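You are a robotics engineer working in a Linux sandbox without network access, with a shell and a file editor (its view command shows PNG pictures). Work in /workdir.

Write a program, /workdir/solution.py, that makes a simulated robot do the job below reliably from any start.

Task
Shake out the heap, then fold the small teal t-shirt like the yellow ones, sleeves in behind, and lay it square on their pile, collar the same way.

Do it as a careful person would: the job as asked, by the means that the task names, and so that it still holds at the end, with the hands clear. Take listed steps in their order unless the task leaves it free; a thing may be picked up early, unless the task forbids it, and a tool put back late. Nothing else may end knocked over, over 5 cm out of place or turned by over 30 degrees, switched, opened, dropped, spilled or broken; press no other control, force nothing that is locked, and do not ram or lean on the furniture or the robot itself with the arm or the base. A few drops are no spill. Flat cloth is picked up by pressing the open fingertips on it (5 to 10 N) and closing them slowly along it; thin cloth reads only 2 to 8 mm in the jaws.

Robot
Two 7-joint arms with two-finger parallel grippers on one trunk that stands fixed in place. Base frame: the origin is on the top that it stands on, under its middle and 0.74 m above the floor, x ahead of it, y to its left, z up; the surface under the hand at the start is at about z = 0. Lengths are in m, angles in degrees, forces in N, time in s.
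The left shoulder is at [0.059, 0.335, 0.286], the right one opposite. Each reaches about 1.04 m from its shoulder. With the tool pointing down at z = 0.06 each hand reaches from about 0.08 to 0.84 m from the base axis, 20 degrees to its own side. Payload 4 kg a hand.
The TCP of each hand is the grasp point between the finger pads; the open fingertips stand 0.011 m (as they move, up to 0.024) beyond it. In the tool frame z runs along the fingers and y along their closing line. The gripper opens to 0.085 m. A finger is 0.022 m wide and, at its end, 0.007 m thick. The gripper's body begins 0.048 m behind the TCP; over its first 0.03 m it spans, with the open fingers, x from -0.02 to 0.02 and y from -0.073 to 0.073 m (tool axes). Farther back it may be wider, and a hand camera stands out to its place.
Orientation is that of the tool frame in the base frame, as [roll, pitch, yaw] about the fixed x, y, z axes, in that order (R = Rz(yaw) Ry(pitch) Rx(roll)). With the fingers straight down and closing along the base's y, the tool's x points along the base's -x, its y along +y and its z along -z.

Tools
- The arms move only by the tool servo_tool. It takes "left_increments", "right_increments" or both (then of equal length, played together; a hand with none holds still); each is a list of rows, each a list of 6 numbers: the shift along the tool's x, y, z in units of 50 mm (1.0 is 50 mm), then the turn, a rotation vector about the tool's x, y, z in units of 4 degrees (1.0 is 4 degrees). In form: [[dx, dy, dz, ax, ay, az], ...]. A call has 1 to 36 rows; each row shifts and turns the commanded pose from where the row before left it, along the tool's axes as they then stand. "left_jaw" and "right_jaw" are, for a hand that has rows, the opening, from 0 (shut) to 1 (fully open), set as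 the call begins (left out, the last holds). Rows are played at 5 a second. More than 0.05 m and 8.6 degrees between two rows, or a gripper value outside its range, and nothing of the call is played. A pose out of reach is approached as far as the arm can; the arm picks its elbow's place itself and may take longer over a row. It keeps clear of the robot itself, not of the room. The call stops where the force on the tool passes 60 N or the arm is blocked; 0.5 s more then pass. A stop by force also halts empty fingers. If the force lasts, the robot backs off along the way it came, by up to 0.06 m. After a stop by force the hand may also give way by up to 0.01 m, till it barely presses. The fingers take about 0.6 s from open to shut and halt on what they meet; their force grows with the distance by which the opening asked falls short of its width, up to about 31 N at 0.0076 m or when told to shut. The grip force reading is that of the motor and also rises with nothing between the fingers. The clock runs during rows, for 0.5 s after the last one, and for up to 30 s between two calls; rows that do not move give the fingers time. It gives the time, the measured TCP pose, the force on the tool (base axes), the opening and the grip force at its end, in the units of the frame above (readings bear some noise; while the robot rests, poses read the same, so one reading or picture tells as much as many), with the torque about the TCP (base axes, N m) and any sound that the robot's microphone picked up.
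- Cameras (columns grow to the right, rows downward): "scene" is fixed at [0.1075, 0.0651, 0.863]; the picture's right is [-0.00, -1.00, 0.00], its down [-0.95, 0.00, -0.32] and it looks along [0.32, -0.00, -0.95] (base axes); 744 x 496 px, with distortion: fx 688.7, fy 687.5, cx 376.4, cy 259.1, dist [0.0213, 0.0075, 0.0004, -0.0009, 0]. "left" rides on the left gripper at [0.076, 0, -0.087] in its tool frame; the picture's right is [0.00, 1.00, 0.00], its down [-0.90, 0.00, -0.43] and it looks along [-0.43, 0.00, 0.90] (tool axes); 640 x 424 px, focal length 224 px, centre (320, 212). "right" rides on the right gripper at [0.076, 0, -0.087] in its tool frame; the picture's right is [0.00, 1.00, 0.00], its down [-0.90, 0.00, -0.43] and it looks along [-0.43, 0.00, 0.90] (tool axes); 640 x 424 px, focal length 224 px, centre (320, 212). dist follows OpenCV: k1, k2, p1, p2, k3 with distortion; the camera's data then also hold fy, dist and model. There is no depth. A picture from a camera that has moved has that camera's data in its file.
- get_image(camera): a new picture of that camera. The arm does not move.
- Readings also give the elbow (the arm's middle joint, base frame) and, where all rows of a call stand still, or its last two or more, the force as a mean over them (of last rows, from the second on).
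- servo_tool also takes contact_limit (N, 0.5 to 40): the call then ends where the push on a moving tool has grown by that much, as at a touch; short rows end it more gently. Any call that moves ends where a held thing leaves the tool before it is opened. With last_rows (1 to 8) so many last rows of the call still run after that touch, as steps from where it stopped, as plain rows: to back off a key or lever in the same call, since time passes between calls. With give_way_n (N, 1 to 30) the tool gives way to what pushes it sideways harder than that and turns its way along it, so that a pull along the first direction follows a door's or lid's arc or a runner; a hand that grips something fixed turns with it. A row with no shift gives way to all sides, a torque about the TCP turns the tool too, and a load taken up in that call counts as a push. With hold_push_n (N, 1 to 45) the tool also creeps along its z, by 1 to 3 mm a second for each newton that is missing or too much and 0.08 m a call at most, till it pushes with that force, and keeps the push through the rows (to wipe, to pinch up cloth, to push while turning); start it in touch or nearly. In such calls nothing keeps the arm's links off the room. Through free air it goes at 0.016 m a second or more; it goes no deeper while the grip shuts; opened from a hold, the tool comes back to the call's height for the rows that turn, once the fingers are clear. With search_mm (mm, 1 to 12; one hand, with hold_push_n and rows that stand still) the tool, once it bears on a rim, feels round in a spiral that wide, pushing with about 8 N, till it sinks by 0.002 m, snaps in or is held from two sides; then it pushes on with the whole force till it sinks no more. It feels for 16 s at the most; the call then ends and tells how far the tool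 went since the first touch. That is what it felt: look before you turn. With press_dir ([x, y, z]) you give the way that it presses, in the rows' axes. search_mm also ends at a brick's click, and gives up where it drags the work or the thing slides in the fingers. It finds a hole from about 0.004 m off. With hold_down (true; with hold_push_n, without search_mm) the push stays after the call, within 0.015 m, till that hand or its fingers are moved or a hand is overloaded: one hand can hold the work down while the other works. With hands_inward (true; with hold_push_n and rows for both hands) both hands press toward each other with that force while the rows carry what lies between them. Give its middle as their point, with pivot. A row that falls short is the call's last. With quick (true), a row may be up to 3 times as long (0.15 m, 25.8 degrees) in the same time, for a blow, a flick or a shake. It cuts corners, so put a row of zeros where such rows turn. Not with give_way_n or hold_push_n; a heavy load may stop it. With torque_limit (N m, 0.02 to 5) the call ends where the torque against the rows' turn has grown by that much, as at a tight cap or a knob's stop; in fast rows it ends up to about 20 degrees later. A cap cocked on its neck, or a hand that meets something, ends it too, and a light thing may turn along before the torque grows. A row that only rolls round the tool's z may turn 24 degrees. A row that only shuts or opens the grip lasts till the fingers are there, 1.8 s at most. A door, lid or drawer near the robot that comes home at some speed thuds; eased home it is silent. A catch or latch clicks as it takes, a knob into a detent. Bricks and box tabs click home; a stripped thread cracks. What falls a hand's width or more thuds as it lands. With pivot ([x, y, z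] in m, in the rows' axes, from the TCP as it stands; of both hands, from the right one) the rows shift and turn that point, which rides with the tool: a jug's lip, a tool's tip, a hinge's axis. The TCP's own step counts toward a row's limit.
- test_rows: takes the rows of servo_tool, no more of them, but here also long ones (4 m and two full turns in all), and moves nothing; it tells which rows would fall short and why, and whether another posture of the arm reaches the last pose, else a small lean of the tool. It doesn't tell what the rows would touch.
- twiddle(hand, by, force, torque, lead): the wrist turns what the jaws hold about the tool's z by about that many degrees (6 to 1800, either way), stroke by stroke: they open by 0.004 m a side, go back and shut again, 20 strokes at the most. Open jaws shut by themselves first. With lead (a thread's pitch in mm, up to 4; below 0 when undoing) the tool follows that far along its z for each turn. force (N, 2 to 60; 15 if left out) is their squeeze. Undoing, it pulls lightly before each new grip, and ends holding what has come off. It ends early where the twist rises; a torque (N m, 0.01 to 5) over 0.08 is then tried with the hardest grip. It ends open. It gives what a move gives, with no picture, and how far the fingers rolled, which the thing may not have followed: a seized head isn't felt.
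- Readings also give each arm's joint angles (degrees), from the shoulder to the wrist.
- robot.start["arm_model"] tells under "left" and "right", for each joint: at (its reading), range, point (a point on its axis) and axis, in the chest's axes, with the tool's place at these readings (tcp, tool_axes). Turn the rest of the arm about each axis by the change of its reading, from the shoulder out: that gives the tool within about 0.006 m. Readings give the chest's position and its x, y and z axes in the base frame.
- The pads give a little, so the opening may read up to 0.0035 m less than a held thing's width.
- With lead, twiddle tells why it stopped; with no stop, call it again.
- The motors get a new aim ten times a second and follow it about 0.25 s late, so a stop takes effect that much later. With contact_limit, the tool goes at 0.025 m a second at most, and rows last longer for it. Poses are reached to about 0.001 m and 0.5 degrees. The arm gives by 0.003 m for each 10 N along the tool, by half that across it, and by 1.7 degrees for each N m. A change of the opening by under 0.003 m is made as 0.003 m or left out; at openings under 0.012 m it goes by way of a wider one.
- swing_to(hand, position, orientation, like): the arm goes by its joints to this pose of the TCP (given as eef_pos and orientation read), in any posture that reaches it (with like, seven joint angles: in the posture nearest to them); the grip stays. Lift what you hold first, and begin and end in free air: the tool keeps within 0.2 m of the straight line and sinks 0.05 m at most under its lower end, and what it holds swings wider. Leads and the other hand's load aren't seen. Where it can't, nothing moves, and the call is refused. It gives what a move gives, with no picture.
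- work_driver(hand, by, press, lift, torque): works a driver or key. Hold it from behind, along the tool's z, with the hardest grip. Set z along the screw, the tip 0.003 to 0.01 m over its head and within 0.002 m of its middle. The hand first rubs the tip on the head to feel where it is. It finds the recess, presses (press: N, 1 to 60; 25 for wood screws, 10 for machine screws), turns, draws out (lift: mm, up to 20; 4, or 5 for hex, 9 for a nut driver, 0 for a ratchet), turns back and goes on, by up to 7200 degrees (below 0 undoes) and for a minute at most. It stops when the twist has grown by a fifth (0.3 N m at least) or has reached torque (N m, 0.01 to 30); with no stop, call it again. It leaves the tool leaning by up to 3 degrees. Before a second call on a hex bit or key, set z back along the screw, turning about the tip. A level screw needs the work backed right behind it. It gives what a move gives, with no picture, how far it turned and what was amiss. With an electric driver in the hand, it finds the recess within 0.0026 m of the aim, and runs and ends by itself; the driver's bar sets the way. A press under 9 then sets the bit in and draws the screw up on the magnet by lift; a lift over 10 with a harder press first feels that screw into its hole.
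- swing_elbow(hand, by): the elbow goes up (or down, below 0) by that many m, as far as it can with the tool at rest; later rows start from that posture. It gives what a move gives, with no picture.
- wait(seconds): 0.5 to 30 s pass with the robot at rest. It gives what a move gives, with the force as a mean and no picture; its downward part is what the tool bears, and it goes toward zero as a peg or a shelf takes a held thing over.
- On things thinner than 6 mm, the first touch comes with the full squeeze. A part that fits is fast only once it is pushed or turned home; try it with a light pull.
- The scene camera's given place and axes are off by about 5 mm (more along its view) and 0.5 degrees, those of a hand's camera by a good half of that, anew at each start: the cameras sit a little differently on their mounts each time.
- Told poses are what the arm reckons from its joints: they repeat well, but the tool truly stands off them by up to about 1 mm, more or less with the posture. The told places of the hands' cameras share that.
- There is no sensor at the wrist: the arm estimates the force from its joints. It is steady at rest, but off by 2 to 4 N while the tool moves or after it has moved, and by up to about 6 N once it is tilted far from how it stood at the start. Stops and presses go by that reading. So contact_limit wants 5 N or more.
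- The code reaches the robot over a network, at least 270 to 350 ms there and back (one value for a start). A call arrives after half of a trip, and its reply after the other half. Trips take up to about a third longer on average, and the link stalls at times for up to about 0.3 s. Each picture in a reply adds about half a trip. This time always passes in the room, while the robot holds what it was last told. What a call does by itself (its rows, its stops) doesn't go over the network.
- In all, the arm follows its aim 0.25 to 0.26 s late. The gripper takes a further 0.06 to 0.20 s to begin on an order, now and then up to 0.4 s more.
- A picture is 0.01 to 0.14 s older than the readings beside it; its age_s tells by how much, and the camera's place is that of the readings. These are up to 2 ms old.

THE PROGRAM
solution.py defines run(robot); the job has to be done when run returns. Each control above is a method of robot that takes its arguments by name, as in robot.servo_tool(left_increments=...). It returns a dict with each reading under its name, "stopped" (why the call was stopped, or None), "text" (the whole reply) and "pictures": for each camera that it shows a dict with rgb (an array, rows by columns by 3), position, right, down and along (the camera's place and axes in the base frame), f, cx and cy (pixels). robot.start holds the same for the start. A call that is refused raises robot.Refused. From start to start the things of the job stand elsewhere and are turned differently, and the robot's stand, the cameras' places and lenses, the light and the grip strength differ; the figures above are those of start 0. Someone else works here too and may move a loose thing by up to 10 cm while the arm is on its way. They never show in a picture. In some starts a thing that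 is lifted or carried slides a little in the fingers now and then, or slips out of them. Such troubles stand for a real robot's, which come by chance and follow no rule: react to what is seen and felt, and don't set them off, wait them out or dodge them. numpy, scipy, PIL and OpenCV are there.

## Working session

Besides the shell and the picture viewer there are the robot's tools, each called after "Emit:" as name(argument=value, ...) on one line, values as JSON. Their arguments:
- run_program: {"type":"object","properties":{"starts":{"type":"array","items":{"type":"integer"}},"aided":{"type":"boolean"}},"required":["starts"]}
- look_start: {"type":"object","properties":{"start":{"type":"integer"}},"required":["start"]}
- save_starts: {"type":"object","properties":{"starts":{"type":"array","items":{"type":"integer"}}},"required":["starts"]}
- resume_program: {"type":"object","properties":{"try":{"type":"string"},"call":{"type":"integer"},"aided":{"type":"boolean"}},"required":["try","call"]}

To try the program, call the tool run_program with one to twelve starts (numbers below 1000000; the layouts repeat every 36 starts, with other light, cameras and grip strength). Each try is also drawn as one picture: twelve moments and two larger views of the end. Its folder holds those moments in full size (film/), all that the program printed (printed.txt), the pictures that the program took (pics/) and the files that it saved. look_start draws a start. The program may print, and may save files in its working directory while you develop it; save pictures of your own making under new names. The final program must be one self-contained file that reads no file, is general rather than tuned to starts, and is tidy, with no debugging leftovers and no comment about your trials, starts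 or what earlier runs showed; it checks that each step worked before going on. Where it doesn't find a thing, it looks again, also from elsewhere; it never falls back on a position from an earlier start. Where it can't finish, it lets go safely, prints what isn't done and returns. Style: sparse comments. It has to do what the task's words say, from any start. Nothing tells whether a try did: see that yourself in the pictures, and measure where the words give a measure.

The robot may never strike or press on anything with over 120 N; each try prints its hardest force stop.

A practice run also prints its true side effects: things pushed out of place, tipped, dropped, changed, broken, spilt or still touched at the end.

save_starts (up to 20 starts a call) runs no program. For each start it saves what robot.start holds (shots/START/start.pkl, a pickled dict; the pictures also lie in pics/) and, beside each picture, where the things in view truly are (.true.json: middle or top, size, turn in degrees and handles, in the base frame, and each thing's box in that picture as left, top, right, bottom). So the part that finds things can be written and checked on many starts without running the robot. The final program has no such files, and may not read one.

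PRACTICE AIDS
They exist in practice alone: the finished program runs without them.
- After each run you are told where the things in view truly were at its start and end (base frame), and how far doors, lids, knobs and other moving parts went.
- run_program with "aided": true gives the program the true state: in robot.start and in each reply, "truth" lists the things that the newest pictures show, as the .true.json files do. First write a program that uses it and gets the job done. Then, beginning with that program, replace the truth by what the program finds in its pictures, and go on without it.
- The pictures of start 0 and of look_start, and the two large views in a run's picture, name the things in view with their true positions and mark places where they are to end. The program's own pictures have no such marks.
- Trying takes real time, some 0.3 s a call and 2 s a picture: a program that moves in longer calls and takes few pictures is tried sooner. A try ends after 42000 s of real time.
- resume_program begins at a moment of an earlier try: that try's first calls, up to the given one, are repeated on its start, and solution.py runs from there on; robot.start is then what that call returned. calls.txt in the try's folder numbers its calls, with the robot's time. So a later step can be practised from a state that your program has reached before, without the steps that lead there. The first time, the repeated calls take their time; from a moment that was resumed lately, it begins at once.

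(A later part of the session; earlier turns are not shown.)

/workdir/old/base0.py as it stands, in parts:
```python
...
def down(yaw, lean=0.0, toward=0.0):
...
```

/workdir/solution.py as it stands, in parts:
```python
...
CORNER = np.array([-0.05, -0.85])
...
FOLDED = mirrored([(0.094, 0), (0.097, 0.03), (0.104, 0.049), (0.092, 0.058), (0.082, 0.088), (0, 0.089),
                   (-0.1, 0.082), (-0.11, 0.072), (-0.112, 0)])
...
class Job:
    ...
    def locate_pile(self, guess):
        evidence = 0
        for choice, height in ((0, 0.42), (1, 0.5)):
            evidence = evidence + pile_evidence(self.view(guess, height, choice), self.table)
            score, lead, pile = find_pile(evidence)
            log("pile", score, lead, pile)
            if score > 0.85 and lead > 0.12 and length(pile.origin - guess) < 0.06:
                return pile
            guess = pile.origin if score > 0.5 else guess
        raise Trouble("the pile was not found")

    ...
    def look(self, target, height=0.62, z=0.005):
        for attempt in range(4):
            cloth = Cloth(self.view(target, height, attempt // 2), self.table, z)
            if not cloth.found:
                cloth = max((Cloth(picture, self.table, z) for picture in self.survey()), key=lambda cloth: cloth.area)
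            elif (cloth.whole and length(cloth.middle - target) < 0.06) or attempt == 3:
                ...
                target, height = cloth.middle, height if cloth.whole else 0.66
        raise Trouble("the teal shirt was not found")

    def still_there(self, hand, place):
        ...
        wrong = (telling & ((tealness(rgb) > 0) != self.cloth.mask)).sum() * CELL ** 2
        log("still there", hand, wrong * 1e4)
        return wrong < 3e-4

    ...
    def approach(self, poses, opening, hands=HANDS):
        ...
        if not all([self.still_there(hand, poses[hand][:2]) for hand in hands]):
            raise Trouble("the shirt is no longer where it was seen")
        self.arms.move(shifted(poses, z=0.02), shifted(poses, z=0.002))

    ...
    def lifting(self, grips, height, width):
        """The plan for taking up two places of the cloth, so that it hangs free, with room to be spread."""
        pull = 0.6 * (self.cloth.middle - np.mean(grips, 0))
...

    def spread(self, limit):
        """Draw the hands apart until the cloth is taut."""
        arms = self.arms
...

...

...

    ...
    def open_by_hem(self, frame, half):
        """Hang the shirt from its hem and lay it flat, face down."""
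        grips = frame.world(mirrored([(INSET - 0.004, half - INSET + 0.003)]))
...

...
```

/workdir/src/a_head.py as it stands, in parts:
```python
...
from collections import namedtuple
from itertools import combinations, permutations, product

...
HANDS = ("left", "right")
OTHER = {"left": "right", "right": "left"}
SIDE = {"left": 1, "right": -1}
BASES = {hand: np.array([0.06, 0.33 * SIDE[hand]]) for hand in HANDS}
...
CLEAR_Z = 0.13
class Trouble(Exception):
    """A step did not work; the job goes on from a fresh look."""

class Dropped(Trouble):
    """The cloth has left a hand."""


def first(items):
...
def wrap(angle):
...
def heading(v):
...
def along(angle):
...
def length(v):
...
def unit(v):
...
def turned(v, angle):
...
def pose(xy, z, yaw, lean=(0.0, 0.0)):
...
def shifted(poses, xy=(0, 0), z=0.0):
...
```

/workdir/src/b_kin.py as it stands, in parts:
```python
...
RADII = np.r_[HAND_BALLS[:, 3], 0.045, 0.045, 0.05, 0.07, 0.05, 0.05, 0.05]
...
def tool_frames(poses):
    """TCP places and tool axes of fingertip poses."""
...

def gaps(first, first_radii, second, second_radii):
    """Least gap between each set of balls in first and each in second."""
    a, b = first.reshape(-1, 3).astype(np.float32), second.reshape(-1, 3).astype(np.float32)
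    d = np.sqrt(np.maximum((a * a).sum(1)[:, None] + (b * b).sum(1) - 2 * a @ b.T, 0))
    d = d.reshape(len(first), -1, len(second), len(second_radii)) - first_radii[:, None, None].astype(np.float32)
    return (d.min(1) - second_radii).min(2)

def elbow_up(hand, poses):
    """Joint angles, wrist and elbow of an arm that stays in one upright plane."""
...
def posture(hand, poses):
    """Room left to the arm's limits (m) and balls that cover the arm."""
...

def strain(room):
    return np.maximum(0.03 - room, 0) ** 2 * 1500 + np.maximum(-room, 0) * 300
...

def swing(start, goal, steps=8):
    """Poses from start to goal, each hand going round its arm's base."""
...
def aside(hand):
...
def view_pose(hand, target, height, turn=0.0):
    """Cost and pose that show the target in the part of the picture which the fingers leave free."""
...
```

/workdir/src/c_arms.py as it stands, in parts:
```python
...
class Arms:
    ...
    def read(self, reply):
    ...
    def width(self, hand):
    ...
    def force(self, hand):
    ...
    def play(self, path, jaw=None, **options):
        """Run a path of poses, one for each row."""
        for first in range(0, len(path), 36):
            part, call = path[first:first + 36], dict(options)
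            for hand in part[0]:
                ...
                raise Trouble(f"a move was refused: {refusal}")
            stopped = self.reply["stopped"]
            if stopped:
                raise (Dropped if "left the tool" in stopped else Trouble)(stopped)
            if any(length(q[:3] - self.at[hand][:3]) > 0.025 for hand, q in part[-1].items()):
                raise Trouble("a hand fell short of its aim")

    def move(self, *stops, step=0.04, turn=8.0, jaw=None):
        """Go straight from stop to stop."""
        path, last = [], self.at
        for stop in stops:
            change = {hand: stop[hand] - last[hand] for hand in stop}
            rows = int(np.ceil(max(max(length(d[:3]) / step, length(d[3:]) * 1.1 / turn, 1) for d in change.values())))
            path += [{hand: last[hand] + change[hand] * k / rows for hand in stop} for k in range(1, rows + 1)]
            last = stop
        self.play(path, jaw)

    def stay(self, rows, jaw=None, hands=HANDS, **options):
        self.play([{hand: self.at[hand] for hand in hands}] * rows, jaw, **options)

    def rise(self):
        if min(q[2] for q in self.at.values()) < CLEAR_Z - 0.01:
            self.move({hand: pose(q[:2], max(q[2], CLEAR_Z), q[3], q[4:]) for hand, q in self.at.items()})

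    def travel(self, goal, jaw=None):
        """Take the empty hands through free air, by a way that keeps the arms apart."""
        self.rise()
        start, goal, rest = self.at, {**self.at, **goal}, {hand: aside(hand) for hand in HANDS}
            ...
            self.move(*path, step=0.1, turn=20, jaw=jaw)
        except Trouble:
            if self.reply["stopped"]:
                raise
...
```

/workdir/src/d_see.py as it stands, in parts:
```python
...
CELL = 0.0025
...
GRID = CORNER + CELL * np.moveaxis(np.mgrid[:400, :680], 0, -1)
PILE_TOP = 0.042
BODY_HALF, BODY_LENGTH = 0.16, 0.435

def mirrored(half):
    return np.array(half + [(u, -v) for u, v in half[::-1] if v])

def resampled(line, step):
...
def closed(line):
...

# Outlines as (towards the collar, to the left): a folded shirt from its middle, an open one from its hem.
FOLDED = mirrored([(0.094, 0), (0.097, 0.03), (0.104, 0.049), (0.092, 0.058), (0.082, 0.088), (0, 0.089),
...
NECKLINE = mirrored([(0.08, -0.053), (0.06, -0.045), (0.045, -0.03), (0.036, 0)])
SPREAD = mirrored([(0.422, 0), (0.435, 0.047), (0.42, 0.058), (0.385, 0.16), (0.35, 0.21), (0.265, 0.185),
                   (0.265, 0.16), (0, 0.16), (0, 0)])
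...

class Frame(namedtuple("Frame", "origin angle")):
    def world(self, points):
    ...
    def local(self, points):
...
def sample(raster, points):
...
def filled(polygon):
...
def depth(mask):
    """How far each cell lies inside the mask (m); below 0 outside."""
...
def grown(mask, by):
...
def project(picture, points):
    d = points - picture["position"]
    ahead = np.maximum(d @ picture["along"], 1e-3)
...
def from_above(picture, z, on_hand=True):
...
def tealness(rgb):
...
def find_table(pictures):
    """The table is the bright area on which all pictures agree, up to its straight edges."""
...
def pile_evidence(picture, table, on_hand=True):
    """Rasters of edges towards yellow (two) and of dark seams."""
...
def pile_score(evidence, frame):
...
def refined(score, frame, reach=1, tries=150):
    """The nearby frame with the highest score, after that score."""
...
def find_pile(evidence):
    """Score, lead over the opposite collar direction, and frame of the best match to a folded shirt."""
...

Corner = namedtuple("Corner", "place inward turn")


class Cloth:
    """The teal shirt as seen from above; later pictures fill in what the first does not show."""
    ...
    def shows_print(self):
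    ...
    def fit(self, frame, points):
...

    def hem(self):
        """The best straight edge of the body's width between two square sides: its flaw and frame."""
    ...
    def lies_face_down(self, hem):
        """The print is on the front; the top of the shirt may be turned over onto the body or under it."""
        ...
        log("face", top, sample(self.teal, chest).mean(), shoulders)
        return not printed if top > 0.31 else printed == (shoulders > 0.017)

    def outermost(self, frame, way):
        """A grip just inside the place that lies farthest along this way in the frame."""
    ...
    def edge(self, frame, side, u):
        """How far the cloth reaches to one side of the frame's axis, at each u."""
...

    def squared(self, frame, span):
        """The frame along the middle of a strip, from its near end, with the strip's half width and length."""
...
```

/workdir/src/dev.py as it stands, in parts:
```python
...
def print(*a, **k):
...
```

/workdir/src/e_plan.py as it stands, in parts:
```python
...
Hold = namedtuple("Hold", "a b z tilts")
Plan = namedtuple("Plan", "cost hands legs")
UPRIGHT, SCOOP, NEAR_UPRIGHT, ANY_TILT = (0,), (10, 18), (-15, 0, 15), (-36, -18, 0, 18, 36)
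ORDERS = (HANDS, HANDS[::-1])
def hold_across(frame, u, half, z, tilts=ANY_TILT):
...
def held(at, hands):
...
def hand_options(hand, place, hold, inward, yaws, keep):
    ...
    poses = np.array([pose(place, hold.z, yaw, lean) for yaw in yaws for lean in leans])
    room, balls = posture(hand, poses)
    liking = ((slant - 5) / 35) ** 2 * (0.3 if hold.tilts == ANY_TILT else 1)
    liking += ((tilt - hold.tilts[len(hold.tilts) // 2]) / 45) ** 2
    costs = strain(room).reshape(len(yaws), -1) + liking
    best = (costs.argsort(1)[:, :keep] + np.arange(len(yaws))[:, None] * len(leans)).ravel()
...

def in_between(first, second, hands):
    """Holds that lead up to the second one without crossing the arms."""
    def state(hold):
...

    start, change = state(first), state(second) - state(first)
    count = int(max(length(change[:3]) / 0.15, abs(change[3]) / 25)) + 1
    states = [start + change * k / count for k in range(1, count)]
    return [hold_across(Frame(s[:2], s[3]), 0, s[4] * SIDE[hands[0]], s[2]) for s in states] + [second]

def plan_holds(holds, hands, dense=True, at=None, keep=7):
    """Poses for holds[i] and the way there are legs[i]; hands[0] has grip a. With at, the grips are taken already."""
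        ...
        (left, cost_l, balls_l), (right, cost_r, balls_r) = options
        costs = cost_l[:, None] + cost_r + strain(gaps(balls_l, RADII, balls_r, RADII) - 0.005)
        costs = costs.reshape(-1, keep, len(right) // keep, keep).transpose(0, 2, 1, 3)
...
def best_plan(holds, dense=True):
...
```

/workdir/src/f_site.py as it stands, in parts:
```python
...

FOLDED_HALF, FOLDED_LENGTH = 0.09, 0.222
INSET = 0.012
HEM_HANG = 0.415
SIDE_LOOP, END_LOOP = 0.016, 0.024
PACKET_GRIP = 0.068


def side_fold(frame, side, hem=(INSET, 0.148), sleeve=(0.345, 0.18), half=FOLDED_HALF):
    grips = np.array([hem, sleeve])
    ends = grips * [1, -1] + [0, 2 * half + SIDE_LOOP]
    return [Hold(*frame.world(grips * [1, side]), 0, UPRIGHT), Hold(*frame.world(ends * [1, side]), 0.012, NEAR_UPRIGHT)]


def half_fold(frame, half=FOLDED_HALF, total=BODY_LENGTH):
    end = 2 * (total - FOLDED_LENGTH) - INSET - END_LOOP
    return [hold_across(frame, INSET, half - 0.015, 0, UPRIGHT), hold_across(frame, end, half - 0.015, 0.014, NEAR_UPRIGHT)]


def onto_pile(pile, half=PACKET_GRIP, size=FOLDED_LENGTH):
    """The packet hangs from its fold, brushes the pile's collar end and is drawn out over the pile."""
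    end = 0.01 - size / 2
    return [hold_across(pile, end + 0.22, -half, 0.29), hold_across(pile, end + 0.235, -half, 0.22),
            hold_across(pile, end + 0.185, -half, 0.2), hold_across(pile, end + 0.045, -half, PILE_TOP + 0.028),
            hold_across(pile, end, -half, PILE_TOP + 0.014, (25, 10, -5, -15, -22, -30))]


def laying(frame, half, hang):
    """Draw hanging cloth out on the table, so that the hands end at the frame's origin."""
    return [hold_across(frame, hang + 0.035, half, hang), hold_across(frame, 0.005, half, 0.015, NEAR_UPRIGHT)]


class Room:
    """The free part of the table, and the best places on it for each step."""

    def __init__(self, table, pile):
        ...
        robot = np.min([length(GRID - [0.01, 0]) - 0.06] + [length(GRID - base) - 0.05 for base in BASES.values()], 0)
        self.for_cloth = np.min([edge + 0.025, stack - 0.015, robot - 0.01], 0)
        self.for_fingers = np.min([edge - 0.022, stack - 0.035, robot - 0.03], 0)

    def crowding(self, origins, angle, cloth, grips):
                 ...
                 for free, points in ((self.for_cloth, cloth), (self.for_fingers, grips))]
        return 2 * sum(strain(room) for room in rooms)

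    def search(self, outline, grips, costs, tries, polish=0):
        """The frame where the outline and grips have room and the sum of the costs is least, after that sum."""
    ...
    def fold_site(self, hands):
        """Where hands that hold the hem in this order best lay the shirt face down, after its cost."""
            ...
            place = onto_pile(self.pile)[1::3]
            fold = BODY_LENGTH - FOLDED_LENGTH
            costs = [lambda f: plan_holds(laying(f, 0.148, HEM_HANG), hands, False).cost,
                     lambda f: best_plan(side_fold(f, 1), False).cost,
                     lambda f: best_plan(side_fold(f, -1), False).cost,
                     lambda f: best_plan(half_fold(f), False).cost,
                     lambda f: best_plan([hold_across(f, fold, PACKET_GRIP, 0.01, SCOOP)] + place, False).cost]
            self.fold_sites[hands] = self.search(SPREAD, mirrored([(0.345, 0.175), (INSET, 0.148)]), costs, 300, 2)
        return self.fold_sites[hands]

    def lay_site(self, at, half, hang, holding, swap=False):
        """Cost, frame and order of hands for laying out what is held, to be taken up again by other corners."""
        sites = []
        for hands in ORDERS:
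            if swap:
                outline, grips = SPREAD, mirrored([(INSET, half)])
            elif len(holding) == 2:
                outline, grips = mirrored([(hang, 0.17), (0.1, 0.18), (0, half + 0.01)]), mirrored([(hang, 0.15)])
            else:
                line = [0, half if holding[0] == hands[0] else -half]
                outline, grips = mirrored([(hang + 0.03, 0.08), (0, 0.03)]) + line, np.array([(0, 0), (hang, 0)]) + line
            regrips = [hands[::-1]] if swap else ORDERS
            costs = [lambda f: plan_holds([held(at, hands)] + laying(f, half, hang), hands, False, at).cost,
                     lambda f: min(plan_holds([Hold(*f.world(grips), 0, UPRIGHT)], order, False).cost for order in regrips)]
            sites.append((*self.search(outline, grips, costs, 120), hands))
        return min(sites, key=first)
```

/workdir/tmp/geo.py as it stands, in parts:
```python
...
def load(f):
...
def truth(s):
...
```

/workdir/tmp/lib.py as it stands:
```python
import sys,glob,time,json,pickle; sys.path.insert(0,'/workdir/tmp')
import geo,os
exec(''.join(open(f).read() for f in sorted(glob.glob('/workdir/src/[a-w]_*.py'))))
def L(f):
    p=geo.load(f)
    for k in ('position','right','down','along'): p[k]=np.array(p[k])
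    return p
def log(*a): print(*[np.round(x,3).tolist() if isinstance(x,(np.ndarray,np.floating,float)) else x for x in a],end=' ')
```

```bash
cd /workdir && cp -r src old/src_015 && python - <<'E'
def sub(f,a,b,new):
    s=open(f).read(); i=s.index(a); j=s.index(b,i) if b else len(s); open(f,'w').write(s[:i]+new+s[j:])
def rep(f,a,b):
    s=open(f).read(); assert a in s,(f,a); open(f,'w').write(s.replace(a,b))
rep('src/a_head.py','''class Dropped(Trouble):
    """The cloth has left a hand."""
''','''class Blocked(Trouble):
    """An arm could not follow its rows."""
''')
rep('src/a_head.py','from itertools import combinations, permutations, product','from contextlib import suppress\nfrom itertools import combinations, product')
sub('src/b_kin.py','def strain','def swing','''def strain(room, steepness=1500):
    return np.maximum(0.03 - room, 0) ** 2 * 1500 + np.maximum(-room, 0) * steepness


def meeting(left, right):
    """Strain of each posture of the left arm beside each of the right; no arm is to pass over the other."""
    def from_top(a, b):
        return gaps(a[:, 9:, :2], RADII[9:], b[:, :, :2], RADII)

    over = np.minimum(from_top(left, right), from_top(right, left).T)
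    return strain(gaps(left, RADII, right, RADII) - 0.005) + strain(over + 0.02, 300)


def path_strain(path):
    (room_l, balls_l), (room_r, balls_r) = (posture(hand, [poses[hand] for poses in path]) for hand in HANDS)
    return strain(room_l) + strain(room_r) + np.diag(meeting(balls_l, balls_r))


''')
rep('src/b_kin.py','''def gaps(first, first_radii, second, second_radii):
    """Least gap between each set of balls in first and each in second."""
    a, b = first.reshape(-1, 3).astype(np.float32), second.reshape(-1, 3).astype(np.float32)
    d = np.sqrt(np.maximum((a * a).sum(1)[:, None] + (b * b).sum(1) - 2 * a @ b.T, 0))
    d = d.reshape(len(first), -1, len(second), len(second_radii)) - first_radii[:, None, None].astype(np.float32)
    return (d.min(1) - second_radii).min(2)''','''def gaps(these, these_radii, those, those_radii):
    """Least gap between each of these sets of balls and each of those."""
    a, b = (balls.reshape(-1, balls.shape[2]).astype(np.float32) for balls in (these, those))
    d = np.sqrt(np.maximum((a * a).sum(1)[:, None] + (b * b).sum(1) - 2 * a @ b.T, 0))
    d = d.reshape(len(these), -1, len(those), len(those_radii)) - these_radii[:, None, None].astype(np.float32)
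    return (d.min(1) - those_radii).min(2)''')
f='src/c_arms.py'
rep(f,'''        for first in range(0, len(path), 36):
            part, call = path[first:first + 36], dict(options)''','''        for row in range(0, len(path), 36):
            part, call = path[row:row + 36], dict(options)''')
sub(f,'            stopped = self.reply["stopped"]','    def stay','''            stopped = self.reply["stopped"]
            if stopped and "other arm" not in stopped:
                raise Trouble(stopped)
            if stopped or "out of reach" in self.reply["text"] and self.distance(part[-1]) > 0.01:
                raise Blocked("a hand fell short of its aim")

    def distance(self, poses):
        return max(length((q - self.at[hand]) * [1, 1, 1, 0.001, 0.001, 0.001]) for hand, q in poses.items())

    def move(self, *stops, step=0.04, turn=8.0, jaw=None, tries=3):
        """Go straight from stop to stop."""
        path, last = [], self.at
        for stop in stops:
            change = {hand: stop[hand] - last[hand] for hand in stop}
            rows = int(np.ceil(max(max(length(d[:3]) / step, length(d[3:]) * 1.1 / turn, 1) for d in change.values())))
            path += [{hand: last[hand] + change[hand] * k / rows for hand in stop} for k in range(1, rows + 1)]
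            last = stop
        try:
            self.play(path, jaw)
        except Blocked:
            if not tries or not self.raise_elbows():
                raise
            done = np.argmin([self.distance(poses) for poses in path])
            self.move(*path[done:], step=step, turn=turn, tries=tries - 1)

''')
sub(f,'    def rise','    def travel','''    def swing_to(self, hand, q, like):
        (tcp,), (axes,) = tool_frames(q)
        with suppress(self.robot.Refused):
            self.read(self.robot.swing_to(hand=hand, position=tcp.tolist(), like=like.tolist(),
                                          orientation=Rotation.from_matrix(axes).as_euler("xyz", degrees=True).tolist()))

    def raise_elbows(self):
        """Rows let the elbows drift; bring them back up in small steps, which keep the tools in place."""
        raised = False
        for hand, q in self.at.items():
            joints, _, elbow = elbow_up(hand, q)
            if length(elbow[0] - self.reply[hand + "_elbow"]) > 0.03:
                now, raised = np.array(self.reply[hand + "_joint angles"]), True
                for like in np.linspace(now, joints[:, 0], 2 + int(np.abs(joints[:, 0] - now).max() / 25))[1:]:
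                    self.swing_to(hand, q, like)
                log("  elbow", hand, now, self.reply[hand + "_joint angles"], length(elbow[0] - self.reply[hand + "_elbow"]))
        return raised

    def swing_by_joints(self, goal):
        for hand in HANDS + HANDS[:1]:
            if self.distance({hand: goal[hand]}) > 0.005:
                self.swing_to(hand, goal[hand], elbow_up(hand, goal[hand])[0][:, 0])

    def rise(self):
        if min(q[2] for q in self.at.values()) < CLEAR_Z - 0.01:
            goal = {hand: pose(q[:2], max(q[2], CLEAR_Z), q[3], q[4:]) for hand, q in self.at.items()}
            try:
                self.move(goal)
            except Blocked:
                self.swing_by_joints({hand: q + pose(unit(aside(hand)[:2] - q[:2]) * 0.04, 0, 0) for hand, q in goal.items()})

''')
sub(f,'''        except Trouble:
            if self.reply["stopped"]''',None,'''        except Blocked:
            self.swing_by_joints(goal)
            if self.distance(goal) > 0.02:
                self.swing_by_joints(rest)
                self.swing_by_joints(goal)
            if self.distance(goal) > 0.02:
                raise


''')
f='src/e_plan.py'
rep(f,'''    room, balls = posture(hand, poses)
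''','''    room, balls = posture(hand, poses)
    if hold.z < 0.06:
        room = np.minimum(room, posture(hand, poses + pose((0, 0), CLEAR_Z, 0))[0] + 0.005)
''')
rep(f,'strain(gaps(balls_l, RADII, balls_r, RADII) - 0.005)','meeting(balls_l, balls_r)')
rep(f,'''def in_between(first, second, hands):
    """Holds that lead up to the second one without crossing the arms."""''','''def leading_up(before, after, hands):
    """Holds from one to the next that do not cross the arms."""''')
rep(f,'state(first), state(second) - state(first)','state(before), state(after) - state(before)')
rep(f,'+ [second]','+ [after]'); rep(f,'in_between(','leading_up(')
f='src/d_see.py'
rep(f,'shoulders > 0.017','shoulders > 0.028')
sub(f,'SPREAD = ','class Frame','''NECK = [(0.422, 0), (BODY_LENGTH, 0.047), (0.42, 0.058), (0.408, 0.091)]
OPEN_SIDE = NECK + [(0.385, 0.16), (0.35, 0.21), (0.265, 0.185), (0.265, BODY_HALF), (0, BODY_HALF), (0, 0)]
FOLDED_SIDE = NECK + [(0, 0.085), (0, 0)]
SPREAD, STRIP = mirrored(OPEN_SIDE), mirrored(FOLDED_SIDE)
PACKET = mirrored(NECK + [(0.223, 0.089), (0.213, 0.08), (0.213, 0)])
STAGES = (SPREAD, mirrored(FOLDED_SIDE, OPEN_SIDE), STRIP, PACKET)


''')
rep(f,'''def mirrored(half):
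    return np.array(half + [(u, -v) for u, v in half[::-1] if v])''','''def mirrored(left, right=None):
    return np.array(left + [(u, -v) for u, v in (right or left)[::-1] if v])''')
rep(f,'a folded shirt from its middle, an open one from its hem','a yellow shirt from its middle, the teal one from its hem')
rep(f,'''    def hem(self):''','''    def match(self, outline, angle):
        """Mean misfit, worst misfit (both without the sleeves), overhang and frame of the outline's best fit."""
        marks = resampled(closed(outline), 0.01)
        marks = marks[(marks[:, 0] < 0.24) | (np.abs(marks[:, 1]) < 0.11)]
        middle = (outline.min(0) + outline.max(0)) / 2
        fits = [self.fit(Frame(GRID[self.mask].mean(0) - turned(middle, a), a), marks) for a in (angle, angle - 20, angle + 20)]
        frame = self.fit(min(fits, key=lambda f: self.misfit(f, marks).mean()), marks)
        misfit = self.misfit(frame, marks, 0.05)
        return Match(misfit.mean(), misfit.max(), -sample(depth(filled(frame.world(outline))), self.rim).min(), frame)

    def hem(self):''')
rep(f,'''Corner = namedtuple("Corner", "place inward turn")''','''Corner = namedtuple("Corner", "place inward turn")
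Match = namedtuple("Match", "mean worst overhang frame")''')
f='src/f_site.py'
sub(f,'FOLDED_HALF, FOLDED_LENGTH','class Room','''INSET = 0.012
HEM_HANG = 0.415
PACKET_GRIP = 0.068
PACKET_MIDDLE = 0.327


def side_fold(frame, side, hem=(INSET, 0.148), sleeve=(0.345, 0.18)):
    """The grips are mirrored a little outside the wanted crease, as the pinch draws the shirt outward."""
    grips = np.array([hem, sleeve])
    ends = grips * [1, -1] + [(0, 2 * 0.093), (0, 2 * 0.109)]
    return [Hold(*frame.world(grips * [1, side]), 0, UPRIGHT), Hold(*frame.world(ends * [1, side]), 0.012, NEAR_UPRIGHT)]


def half_fold(frame, half=0.085, total=BODY_LENGTH):
    end = 2 * total - 0.505
    return [hold_across(frame, INSET, half - 0.015, 0, UPRIGHT), hold_across(frame, end, half - 0.015, 0.016, NEAR_UPRIGHT)]


def onto_pile(pile, half=PACKET_GRIP, size=0.222):
    """The packet hangs from its fold, brushes the pile's collar end and is drawn out over the pile."""
    end = 0.021 - size / 2
    return [hold_across(pile, end + 0.22, -half, 0.295), hold_across(pile, end + 0.235, -half, 0.225),
            hold_across(pile, end + 0.185, -half, 0.205), hold_across(pile, end + 0.045, -half, PILE_TOP + 0.028),
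            hold_across(pile, end, -half, PILE_TOP + 0.014, (25, 10, -5, -15, -22, -30))]


def laying(frame, half, hang):
    """Draw hanging cloth out on the table, so that its held edge ends at the frame's origin."""
    return [hold_across(frame, hang + 0.05, half, hang), hold_across(frame, 0.015, half, 0.015, NEAR_UPRIGHT)]


''')
rep(f,'''        self.for_cloth = np.min([edge + 0.025, stack - 0.015, robot - 0.01], 0)
        self.for_fingers = np.min([edge - 0.022, stack - 0.035, robot - 0.03], 0)''','''        self.for_cloth = np.min([edge + 0.03, stack - 0.015, robot - 0.01], 0)
        self.for_fingers = np.min([edge - 0.022, stack - 0.05, robot - 0.03], 0)
        self.on_pile = -stack''')
rep(f,'2 * sum(strain(room) for room in rooms)','2 * sum(strain(room, 300) for room in rooms)')
sub(f,'            fold = BODY_LENGTH',None,'''            costs = [lambda f: plan_holds(laying(f, 0.148, HEM_HANG), hands, False).cost,
                     lambda f: best_plan(half_fold(f), False).cost,
                     lambda f: best_plan([hold_across(f, 0.21, PACKET_GRIP, 0.01, SCOOP)] + place, False).cost,
                     lambda f: best_plan(side_fold(f, 1), False).cost,
                     lambda f: best_plan(side_fold(f, -1), False).cost]
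            grips = mirrored([(0.345, 0.175), (INSET, 0.148), (0.005, 0.07)])
            self.fold_sites[hands] = self.search(SPREAD, grips, costs, 400, 2)
        return self.fold_sites[hands]

    def lay_site(self, at, half, hang, holding):
        """Cost, frame and order of hands for laying out what is held, to be taken up again by other corners."""
        sites = []
        for hands in ORDERS:
            if len(holding) == 2:
                outline = mirrored([(hang - 0.03, 0.17), (0.1, 0.18), (0, half + 0.01)])
                grips = mirrored([(hang - 0.11, 0.15), (INSET, half)])
            else:
                line = [0, half if holding[0] == hands[0] else -half]
                outline, grips = mirrored([(hang, 0.08), (0, 0.03)]) + line, np.array([(0, 0), (hang - 0.05, 0)]) + line
            costs = [lambda f: plan_holds([held(at, hands)] + laying(f, half, hang), hands, False, at).cost,
                     lambda f: best_plan([Hold(*f.world(grips[[0, -1]]), 0, UPRIGHT)], False).cost]
            sites.append((*self.search(outline, grips, costs, 150), hands))
        return min(sites, key=first)


''')
E
cat > src/g_job.py <<'E'
# ---------------------------------------------------------------- the job

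class Job:
    def __init__(self, robot):
        self.arms = Arms(robot)
        self.table = self.room = self.cloth = self.laid = None
        self.misses = 0

    # looking

    def survey(self, x=0.47, y=0.25):
        self.arms.travel({hand: view_pose(hand, np.array([x, y * SIDE[hand]]), 0.62)[1] for hand in HANDS})
        return [self.arms.picture(hand) for hand in HANDS]

    def view(self, target, height, choice=0):
        views = [(*view_pose(hand, target, height), hand) for hand in HANDS]
        _, q, hand = sorted(views, key=lambda view: view[0] + 0.1 * length(target - BASES[view[2]]))[choice]
        with suppress(Blocked):
            self.arms.travel({hand: q, OTHER[hand]: aside(OTHER[hand])})
        return self.arms.picture(hand)

    def evidence(self, pictures):
        scene = pile_evidence(self.arms.picture("scene"), self.table, on_hand=False)
        return scene + sum(pile_evidence(picture, self.table) for picture in pictures)

    def locate_pile(self, guess):
        evidence = 0
        for choice, height in ((0, 0.42), (1, 0.5), (0, 0.34)):
            evidence = evidence + pile_evidence(self.view(guess, height, choice), self.table)
            score, lead, pile = find_pile(evidence)
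            log("pile", score, lead, pile)
            if score > 0.85 and lead > 0.12 and length(pile.origin - guess) < 0.06:
                self.room = Room(self.table, pile)
                return pile
            guess = pile.origin if score > 0.5 else guess
        raise Trouble("the pile was not found")

    def pile_moved(self):
        """Check on the pile from where the hands are."""
        evidence, old = self.evidence([self.arms.picture(hand) for hand in HANDS]), self.room.pile
        score, _, pile = find_pile(evidence * (length(GRID - old.origin) < 0.3))
        stays = refined(lambda f: pile_score(evidence, f), old)
        log("watch", score, stays[0], length(pile.origin - old.origin))
        if score < 0.7 or (stays[0] > score - 0.3 and length(stays[1].origin - old.origin) < 0.022):
            return False
        pile = Frame(pile.origin, old.angle + wrap(2 * (pile.angle - old.angle)) / 2)
        self.room = Room(self.table, refined(lambda f: pile_score(evidence, f), pile)[1])
        log("TROUBLE pile moved", old, self.room.pile)
        return True

    def set_up(self):
        pictures = []
        for x, y in ((0.47, 0.25), (0.36, 0.48), (0.62, 0.3)):
            pictures += self.survey(x, y)
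            self.table = find_table(pictures)
            self.cloth = Cloth(pictures, self.table)
            with suppress(Trouble):
                self.locate_pile(find_pile(self.evidence(pictures[-2:]))[2].origin)
            if self.room and self.cloth.found:
                return self.look(self.cloth.middle, 0.45)
        raise Trouble("the teal shirt was not found" if self.room else "the pile was not found")

    def look(self, target, height=0.62, z=0.005):
        for attempt in range(4):
            pictures = [self.view(target, height, attempt // 2)]
            cloth = Cloth(pictures, self.table, z)
            if not cloth.found:
                cloth = Cloth(self.survey(), self.table, z)
            elif length(cloth.middle - target) < 0.08 or attempt == 3:
                if len(cloth.unseen):
                    cloth = Cloth(pictures + [self.view((target + cloth.unseen.mean(0)) / 2, 0.62)], self.table, z)
                self.cloth = cloth
                return cloth
            if cloth.found:
                target = cloth.middle
        raise Trouble("the teal shirt was not found")

    def still_there(self, hand, q):
        picture = self.arms.picture(hand)
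        rgb, seen = from_above(picture, q[2] + 0.005)
        near = seen & (length(GRID - q[:2]) < 0.05) & ~grown(self.cloth.pattern, 0.02)
        cells, teal = GRID[near], tealness(rgb)[near] > 0
        rays = np.linspace(cells, (cells + np.array(picture["position"][:2])) / 2, 8)
        wrong = np.where(teal, sample(self.cloth.depth, rays).max(0) < -0.012, self.cloth.depth[near] > 0.012)
        log("still there", hand, wrong.sum() * CELL ** 2 * 1e4)
        return wrong.sum() * CELL ** 2 < 4e-4 * (1 + self.misses) ** 2

    # gripping

    def holding(self):
        return [hand for hand in HANDS if 0.0006 < self.arms.width(hand) < 0.02]

    def check_grip(self, hands=HANDS):
        if len(self.holding()) < len(hands):
            raise Trouble("the cloth is not in the fingers")

    def grasp(self, poses, opening, hands=HANDS, press=True):
        """Come down on the cloth and shut the fingers; after a miss they take in more of it."""
        arms = self.arms
        try:
            arms.travel(shifted(poses, z=CLEAR_Z), opening + 0.008 * min(self.misses, 2))
            arms.raise_elbows()
            poses = {hand: poses[hand] for hand in hands}
            arms.move(shifted(poses, z=0.06))
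            if not all([self.still_there(hand, q) for hand, q in poses.items()]):
                raise Trouble("the shirt is no longer where it was seen")
            arms.move(shifted(poses, z=0.02), shifted(poses, z=0.002))
            if press:
                arms.stay(2, hands=hands, hold_push_n=7)
                arms.stay(1, 0, hands, hold_push_n=7)
            else:
                arms.stay(1, 0, hands)
            self.check_grip(hands)
        except Trouble:
            self.misses += 1
            self.let_go()
            raise
        self.misses = 0

    def let_go(self):
        self.arms.stay(1, 0.03)
        self.arms.rise()

    def carry(self, holds, hands, step=0.04):
        plan = plan_holds([held(self.arms.at, hands)] + holds, hands, at=self.arms.at)
        log("carry", plan.cost)
        self.arms.move(*sum(plan.legs[1:], []), step=step)

    def recover(self, trouble):
        """Lay out what is still held, free the hands and look again."""
        log("TROUBLE", trouble)
        with suppress(Trouble):
            if self.holding():
                self.lay_out()
        self.put_down()
        self.look(self.cloth.middle)

    def put_down(self):
        with suppress(Trouble):
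            if self.holding():
                self.arms.move({hand: pose(q[:2], min(q[2], 0.12), q[3], q[4:]) for hand, q in self.arms.at.items()})
        self.let_go()

    # opening the shirt

    def span(self):
        return length(self.arms.at["left"][:2] - self.arms.at["right"][:2])

    def line(self):
        return unit(self.arms.at["left"][:2] - self.arms.at["right"][:2])

    def lifting(self, grips, hands, height, width, then=(), level=0.0):
        """The plan for taking up two places of the cloth, so that it hangs free, with room to be spread."""
        pull = 0.6 * (self.cloth.middle - np.mean(grips, 0))
        facing = np.clip(wrap(heading((grips[0] - grips[1]) * SIDE[hands[0]]) - 90), -20, 20)
        spans = (min(0.9 * length(grips[0] - grips[1]), width), width)
        holds = [Hold(*grips, level, UPRIGHT), Hold(*(0.96 * grips + 0.04 * grips[::-1] + pull), 0.28, ANY_TILT)]
        ways = [holds + [hold_across(Frame(np.array([x, 0]), facing), 0, SIDE[hands[0]] * span / 2, height) for span in spans]
                + list(then) for x in (0.34, 0.42)]
        return plan_holds(min(ways, key=lambda way: plan_holds(way, hands, False).cost), hands)

    def lift(self, plan, hands=HANDS, opening=0.03):
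        log("lift", plan.cost, plan.hands)
        self.grasp(plan.legs[0][0], opening, hands)
        self.arms.move(*plan.legs[1], *plan.legs[2])
        self.arms.raise_elbows()
        self.check_grip(hands)
        self.pile_moved()

    def spread(self, limit):
        """Draw the hands apart until the cloth is taut."""
        def widen(by):
            self.arms.move({hand: q + pose(self.line() * SIDE[hand] * by / 2, 0, 0) for hand, q in self.arms.at.items()})

        def tension():
            return (self.arms.force("right") - self.arms.force("left"))[:2] @ self.line() / 2

        slack = [tension()]
        while self.span() < limit - 0.004 and len(slack) < 25:
            widen(min(0.02, limit - self.span()))
            excess = tension() - max(np.median(slack), 0.6)
            if excess > 1.8:
                widen(-min(0.007 * excess - 0.005, 0.025))
                break
            slack.append(tension())

    def shake(self):
        across = turned(self.line(), -90)
        with suppress(Blocked):
            self.arms.play([shifted(self.arms.at, across * 0.055 * k) for k in (1, 1, -1, -1, 1, 1, -1, -1, 0, 0)])

    def lay(self, frame, hands, half, hang):
        holds = laying(frame, half, hang)
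        above = holds[0]._replace(z=hang + 0.04)
        self.carry([held(self.arms.at, hands)._replace(z=hang + 0.06), above] + holds, hands)
        self.laid = frame if len(self.holding()) == 2 and half > 0.19 else None
        self.let_go()

    def lay_out(self):
        holding = self.holding()
        half = self.span() / 2 if len(holding) == 2 else 0.13
        hang = 0.38 if half > 0.19 else 0.44
        cost, frame, hands = self.room.lay_site(self.arms.at, half, hang, holding)
        log("lay_out", cost, frame, hands, half)
        self.lay(frame, hands, half, hang)
        self.look(frame.world((hang - 0.24, 0)))

    def far_pairs(self):
        """Pairs of grips, best first: far apart, and off the line by which the cloth was last stretched in vain."""
        corners = [c._replace(place=c.place + c.inward * INSET) for c in self.cloth.corners()]
        corners = [c for c in corners if sample(self.room.for_fingers, c.place)[0] > -0.012]
        pairs = []
        for p, q in combinations(corners, 2):
            grips = np.array([p.place, q.place])
            merit = length(p.place - q.place) + (min(p.turn, 80) + min(q.turn, 80)) / 2000
            if self.laid:
                merit += 2 * self.laid.local(grips)[:, 0].max()
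            if length(p.place - q.place) > 0.14:
                pairs.append((-merit, grips))
        return sorted(pairs, key=first)[:6]

    def shake_out(self, pairs):
        """Take the cloth by the best pair of grips that the arms manage, spread it, shake it and lay it out."""
        best = (np.inf, None)
        for (demerit, grips), hands in product(pairs, ORDERS):
            if demerit < best[0]:
                plan = self.lifting(grips, hands, 0.46, 0.54)
                if plan.cost < 60:
                    best = min(best, (demerit + max(plan.cost - 10, plan.cost / 10) / 200, plan), key=first)
        if best[1]:
            self.lift(best[1])
            self.spread(0.56)
        else:
            self.lift_anywhere()
        self.shake()
        self.check_grip(HANDS[:1])
        self.lay_out()

    def lift_anywhere(self):
        """Take the cloth with one hand, where its fingers have room on the table or on the pile."""
        room = np.minimum(np.maximum(self.room.for_fingers, self.room.on_pile - 0.03), self.cloth.depth - 0.005)
        place = GRID.reshape(-1, 2)[(np.minimum(room, 0.012) - 0.02 * length(GRID - [0.4, 0])).argmax()]
        level = 0.008 + PILE_TOP * (sample(self.room.on_pile, place)[0] > -0.03)
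        plans = [self.lifting(np.array([place, place + 0.28 * along(way * SIDE[hands[1]])]), hands, 0.5, 0.26, level=level)
                 for hands, way in product(ORDERS, (55, 90, 125))]
        plan = min(plans, key=first)
        self.lift(plan, plan.hands[:1], 0.045)

    def lay_by_hem(self, hem):
        """Hang the shirt from its hem and lay it flat, face down."""
        grips = np.array([self.cloth.outermost(hem, (-1, side)) for side in (1, -1)])
        way = 1 if self.cloth.lies_face_down(hem) else -1
        plans = []
        for hands in ORDERS:
            cost, site = self.room.fold_site(hands[::way])
            plan = self.lifting(grips, hands, 0.48, 0.3, laying(site, 0.148 * way, HEM_HANG))
            log("site", way, hands, cost, site, plan.cost)
            plans.append((cost + plan.cost, plan))
        plan = min(plans, key=first)[1]
        self.lift(plan)
        self.spread(0.301)
        hands = plan.hands[::way]
        site = self.room.fold_site(hands)[1]
        self.lay(site, hands, self.span() / 2, HEM_HANG)
        self.look(site.world((BODY_LENGTH / 2, 0)))

    def open_out(self):
        """Shake the shirt out until its hem shows, then lay it flat. Gives its frame."""
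        by_hem = 0
        for attempt in range(12):
            flaw, hem = self.cloth.hem()
            flat = self.cloth.match(SPREAD, hem.angle)
            log("hem", flaw, self.cloth.area, flat, self.cloth.shows_print())
            leeway = 1 + 0.08 * attempt
            if flat.mean < 0.003 * leeway and flat.worst < 0.012 * leeway and not self.cloth.shows_print():
                return flat.frame
            try:
                if flaw > 1.3:
                    by_hem = 0
                    self.shake_out(self.far_pairs())
                elif by_hem < 2:
                    by_hem += 1
                    self.lay_by_hem(hem)
                else:
                    by_hem = 0
                    sleeves = np.array([self.cloth.outermost(hem, (0.6, side)) for side in (1, -1)])
                    self.shake_out([(-2, sleeves)] + self.far_pairs())
            except Trouble as trouble:
                self.recover(trouble)
        raise Trouble("the shirt would not lie flat")

    # folding

    def fold(self, holds, opening, arch):
        (a, b), (c, d) = holds[0][:2], holds[1][:2]
        plan = best_plan([holds[0], Hold((a + c) / 2, (b + d) / 2, arch * length(c - a), NEAR_UPRIGHT), holds[1]])
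        log("fold", plan.cost, plan.hands, sample(self.room.for_fingers, np.array([a, b])))
        keys = [leg[-1] for leg in plan.legs]
        self.grasp(keys[0], opening)
        ways = {hand: length(keys[2][hand][:2] - keys[0][hand][:2]) for hand in HANDS}
        path = []
        for angle in np.linspace(0, np.pi, max(9, int(max(ways.values()) / 0.022)))[1:]:
            weights = [max(np.cos(angle), 0), 1 - abs(np.cos(angle)), max(-np.cos(angle), 0)]
            path.append({hand: weights @ np.array([key[hand] for key in keys]) for hand in HANDS})
            for hand in HANDS:
                path[-1][hand][2] = holds[1].z * angle / np.pi + arch * ways[hand] * np.sin(angle)
        try:
            self.arms.move(*path)
        except Trouble:
            done = np.argmin([self.arms.distance(poses) for poses in path])
            self.arms.move(*path[done::-1])
            raise
        finally:
            self.let_go()

    def fold_side(self, frame, side):
        cloth = self.cloth
        v = cloth.edge(frame, side, 0.025) - INSET
        hem = (cloth.ends(frame, side * v)[0][0] + INSET, v)
        u = np.linspace(0.3, 0.35, 11)
        reach = np.minimum(cloth.edge(frame, side, u), cloth.edge(frame, side, u + 0.012))
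        best = (reach + 0.6 * u).argmax()
        log("side", side, hem, u[best], reach[best])
        self.fold(side_fold(frame, side, hem, (u[best], reach[best] - INSET)), 0.03, 0.375)

    def fold_up(self, frame):
        """Fold both sides with their sleeves onto the back, then the hem up to the shoulders."""
        stage = 0
        for _ in range(7):
            try:
                if stage < 2:
                    self.fold_side(frame, (1, -1)[stage])
                else:
                    self.fold(half_fold(*self.cloth.strip(frame)), 0.04, 0.35)
            except Trouble as trouble:
                log("TROUBLE", trouble)
            if stage < 2:
                self.look(frame.world((BODY_LENGTH / 2, 0)))
            else:
                self.look(frame.world((PACKET_MIDDLE, 0)), 0.45, 0.01)
            for stage in (stage + 1, stage):
                match = self.cloth.match(STAGES[stage], frame.angle)
                log("stage", stage, match, *[self.cloth.edge(match.frame, side, np.array([0.03, 0.24, 0.31, 0.38])) for side in (1, -1)])
                if match.mean < 0.008 and match.worst < 0.03 and (stage < 2 or match.overhang < 0.03):
                    break
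            else:
                raise Trouble("a fold came out untidy")
            frame = match.frame
            if stage == 3:
                return frame
        raise Trouble("the shirt could not be folded")

    # stacking

    def transfer(self, frame, level=0.0, miss=(0, 0)):
        """Take the packet by its fold and lay it on the pile, face up, allowing for an earlier miss."""
        def holds_on_pile():
            pile = self.room.pile
            return onto_pile(Frame(pile.origin - miss, pile.angle), grip, size)

        start, end = self.cloth.ends(frame, np.linspace(-0.07, 0.07, 29))
        frame, size = Frame(frame.world((np.median(start), 0)), frame.angle), end.max() - np.median(start)
        grip = min(self.cloth.edge(frame, side, 0.025) for side in (1, -1)) - 0.02
        half = -grip if level else grip
        holds = [hold_across(frame, 0.01, half, level, SCOOP_BACK if level else SCOOP),
                 hold_across(frame, 0.05, half, level + 0.1), hold_across(frame, 0.1, half, 0.295)]
        plan = best_plan(holds + holds_on_pile())
        log("stack", plan.cost, plan.hands, size, grip)
        poses = plan.legs[0][0]
        for q in poses.values():
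            q[2] += 0.032 * abs(tool_frames(q)[1][0, 2, 1]) - (0 if level else 0.004)
        self.grasp(poses, 0.05, press=False)
        self.arms.move(*sum(plan.legs[1:4], []), step=0.03)
        self.arms.raise_elbows()
        self.check_grip()
        self.pile_moved()
        self.carry(holds_on_pile(), plan.hands, 0.02)
        self.arms.stay(1, 0.04)
        away = -along(self.room.pile.angle)
        with suppress(Blocked):
            self.arms.move(shifted(self.arms.at, away * 0.015, 0.024), shifted(self.arms.at, away * 0.02, 0.1), step=0.025)

    def stack(self, frame):
        self.locate_pile(self.room.pile.origin)
        self.transfer(frame)
        pile = self.room.pile
        cloth = self.look(pile.origin, 0.45, PILE_TOP + 0.01)
        rim = pile.local(cloth.rim)
        match = cloth.match(PACKET, pile.angle)
        log("RESULT", rim.min(0), rim.max(0), cloth.area, cloth.shows_print(), match[:3], pile.local(match.frame.world((PACKET_MIDDLE, 0))), match.frame.angle - pile.angle)

    def run(self):
        self.set_up()
        for attempts_left in (1, 0):
            try:
                return self.stack(self.fold_up(self.open_out()))
            except Trouble as trouble:
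                if not attempts_left:
                    raise
                self.recover(trouble)


def run(robot):
    job = Job(robot)
    try:
        job.run()
    except Trouble as trouble:
        with suppress(Trouble):
            job.put_down()
        print(f"The teal shirt does not lie neatly folded on the pile: {trouble}.")
E
python - <<'E'
def sub(f,a,b,new):
    s=open(f).read(); i=s.index(a); j=s.index(b,i) if b else len(s); open(f,'w').write(s[:i]+new+s[j:])
sub('/workdir/src/d_see.py','    def squared',None,'''    def strip(self, frame):
        """The frame along the middle of the folded strip, from its hem, with its half width there and its length."""
        u = np.linspace(0.03, 0.37, 25)
        left, right = self.edge(frame, 1, u), self.edge(frame, -1, u)
        slope, offset = theilslopes((left - right) / 2, u)[:2]
        frame = Frame(frame.world((0, offset)), frame.angle + np.degrees(slope))
        near, far = self.ends(frame, np.linspace(-0.07, 0.07, 29))
        hem = np.median(near)
        return Frame(frame.world((hem, 0)), frame.angle), (left[0] + right[0]) / 2, far.max() - hem


''')
s=open('/workdir/src/e_plan.py').read()
s=s.replace("UPRIGHT, SCOOP, NEAR_UPRIGHT, ANY_TILT = (0,), (10, 18), (-15, 0, 15), (-36, -18, 0, 18, 36)","UPRIGHT, NEAR_UPRIGHT, ANY_TILT = (0,), (-15, 0, 15), (-36, -18, 0, 18, 36)\nSCOOP, SCOOP_BACK = (10, 18), (-10, -18)")
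open('/workdir/src/e_plan.py','w').write(s)
E
cat > tmp/ed.py <<'E'
def sub(f,a,b,new):
    f='/workdir/src/'+f; s=open(f).read(); i=s.index(a); j=s.index(b,i) if b else len(s); open(f,'w').write(s[:i]+new+s[j:])
def rep(f,a,b):
    f='/workdir/src/'+f; s=open(f).read(); assert a in s,(f,a); open(f,'w').write(s.replace(a,b))
E
sh build.sh dev
cat > tmp/t7.py <<'E'
exec(open('tmp/lib.py').read())
def room_of(s):
    f=f'tmp/room{s%36}.pkl'
    if not os.path.exists(f):
        d=[d for d in sorted(glob.glob('runs/0*')) if int(d.split('start')[1])%36==s%36 and int(d[5:8]) not in (16,17) and int(d[5:8])>=14][0]
        ls=[json.loads(l) for l in open(d+'/looks.jsonl')] if os.path.exists(d+'/looks.jsonl') else None
        fs=[d+'/pics/'+l['file'][0] for l in ls] if ls else sorted(glob.glob(d+'/pics/*.png'))[3:]
        table=find_table([L(fs[0]),L(fs[1])]); t=geo.truth(s)[1]
        pickle.dump((table,np.array(t['centre'][:2]),t['yaw']+90),open(f,'wb'))
    table,o,a=pickle.load(open(f,'rb')); return Room(table,Frame(o,a))
if __name__=='__main__':
  for s in map(int,sys.argv[1:]):
    r=room_of(s); t0=time.time(); out=[]
    for hands in ORDERS:
        c,f=r.fold_site(hands)
        parts=[plan_holds(laying(f,.148,HEM_HANG),hands,False).cost,best_plan(half_fold(f),False).cost,best_plan([hold_across(f,.21,PACKET_GRIP,.01,SCOOP)]+onto_pile(r.pile)[1::3],False).cost,best_plan(side_fold(f,1),False).cost,best_plan(side_fold(f,-1),False).cost]
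        out.append('%5.1f (%.2f %5.2f %4d) crowd %4.1f '%(c,*f.origin,wrap(f.angle),c-sum(parts))+' '.join('%2.0f'%p for p in parts))
    print('%2d'%s,' | '.join(out),'%.0fs'%(time.time()-t0),flush=True)
E
(python tmp/t7.py 0 1 2 3 4 5 6 7 8 9 10 11 > tmp/o1 &  python tmp/t7.py 12 13 14 15 16 17 18 19 20 21 22 23 > tmp/o2; wait); cat tmp/o1 tmp/o2
```

```text
 0   3.6 (0.29 -0.05   -6) crowd  0.0  1  1  1  0  0 |   3.2 (0.52  0.05 -112) crowd  0.0  1  1  1  0  1 22s
 1  29.7 (0.56 -0.09  118) crowd  0.3  9  2 17  0  1 |  20.5 (0.55  0.07  -95) crowd  3.7  2  3 12  0  0 23s
 2   6.6 (0.19  0.05  -41) crowd  1.6  2  1  1  0  1 |  10.0 (0.41  0.05 -124) crowd  3.1  1  1  1  1  3 13s
 3   5.8 (0.22  0.07  -45) crowd  1.3  1  1  1  0  1 |   8.3 (0.39  0.06 -121) crowd  1.9  1  1  1  1  2 16s
 4   7.5 (0.31  0.20  -82) crowd  0.2  1  1  3  0  2 |   6.5 (0.39  0.14 -108) crowd  0.2  1  1  3  0  1 24s
 5  12.2 (0.18  0.09  -37) crowd  4.7  3  1  1  0  2 |  29.3 (0.18  0.23  -62) crowd 19.7  2  1  1  1  5 15s
 6   7.0 (0.27  0.21  -75) crowd  0.4  1  1  2  0  3 |   5.9 (0.39  0.14 -107) crowd  0.3  1  2  2  0  1 26s
 7  46.1 (0.14  0.02   30) crowd 36.0  2  4  3  1  0 |  37.6 (0.42 -0.10  115) crowd 32.9  1  1  2  1  0 22s
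 8  12.6 (0.24 -0.13  -24) crowd  2.9  3  2  2  0  3 |  20.1 (0.52 -0.07 -115) crowd  3.0  9  1  3  2  1 19s
 9   8.3 (0.21  0.12  -42) crowd  3.0  2  1  1  1  2 |  17.7 (0.18  0.23  -62) crowd  8.2  2  1  1  1  4 14s
10   6.0 (0.24 -0.10  -22) crowd  0.4  2  2  2  0  0 |   5.9 (0.50  0.00 -112) crowd  0.5  2  1  1  0  1 20s
11  45.7 (0.13  0.04   29) crowd 34.4  2  4  3  2  0 |  37.6 (0.42 -0.07  119) crowd 31.2  1  1  2  2  0 21s
12  10.7 (0.15  0.24  -51) crowd  2.3  1  2  1  2  3 |  13.2 (0.15  0.24  -52) crowd  2.5  3  2  1  2  3 17s
13   8.1 (0.15 -0.04  -31) crowd  0.5  2  2  3  0  1 |   9.5 (0.41  0.06 -106) crowd  2.7  3  1  1  0  2 17s
14   5.1 (0.20  0.04  -41) crowd  0.1  1  1  2  0  0 |   3.6 (0.44  0.10 -116) crowd  0.0  0  1  1  0  1 26s
15  13.5 (0.30 -0.18   49) crowd  0.0  1  0 11  0  1 |  16.3 (0.38 -0.25   67) crowd  0.5  2  1 11  1  1 25s
16   4.4 (0.22  0.09  -41) crowd  0.2  1  1  1  0  1 |   7.0 (0.38  0.09 -117) crowd  0.8  1  1  1  1  2 14s
17   3.6 (0.24  0.19  -45) crowd  0.1  1  1  1  1  1 |   4.8 (0.22  0.23  -51) crowd  0.1  2  1  1  1  1 17s
18   8.2 (0.15 -0.04  -30) crowd  0.6  2  2  3  0  1 |   9.7 (0.41  0.07 -106) crowd  2.8  3  1  1  0  2 16s
19   9.1 (0.18  0.03  -44) crowd  2.8  2  2  1  0  1 |  17.1 (0.40  0.03 -125) crowd  8.4  1  2  1  1  4 13s
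20   4.2 (0.30  0.21  -73) crowd  0.1  1  1  1  0  1 |   3.9 (0.44  0.15 -111) crowd  0.0  0  1  2  0  1 25s
21  28.3 (0.56 -0.08  118) crowd  2.3  9  2 13  0  2 |  18.9 (0.56  0.06  -96) crowd  4.1  2  3 10  0  0 23s
22  16.1 (0.31  0.09   15) crowd  2.2  2  1 10  0  0 |  10.4 (0.56 -0.10  126) crowd  1.8  0  2  6  0  1 21s
23   3.7 (0.30  0.23  -59) crowd  0.0  1  0  2  0  1 |   4.8 (0.31  0.21  -61) crowd  0.0  2  0  2  0  1 23s
```

```bash
cd /workdir && cat > tmp/t8.py <<'E'
exec(open('tmp/t7.py').read().split("if __name__")[0])
T=[]
for s,fs in eval(sys.argv[1]).items():
    r=room_of(s); im=np.full((400,680,3),60,np.uint8); im[r.table]=(170,200,220); im[r.for_fingers>0]=(210,235,250); im[filled(r.pile.world(FOLDED))]=(0,220,240)
    for f,c in zip(fs,((255,0,0),(0,0,255))):
        cv2.polylines(im,[((Frame(np.array(f[:2]),f[2]).world(SPREAD)-CORNER)/CELL).astype(np.int32)[:,::-1].copy()],True,c,2)
    for b in [*BASES.values(),np.array([.01,0])]: cv2.circle(im,tuple(int(x) for x in ((b-CORNER)/CELL)[::-1]),20,(0,0,0),2)
    T.append(cv2.resize(im[::-1,::-1],(476,280)))
while len(T)%2: T.append(T[0]*0)
cv2.imwrite('tmp/a.jpg',np.vstack([np.hstack(T[i:i+2]) for i in range(0,len(T),2)]))
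E
python tmp/t8.py "{7:[(.14,.02,30),(.42,-.1,115)],11:[(.13,.04,29),(.42,-.07,119)],5:[(.18,.09,-37)],1:[(.55,.07,-95),(.56,-.09,118)]}"
```

```text
(no output)
```

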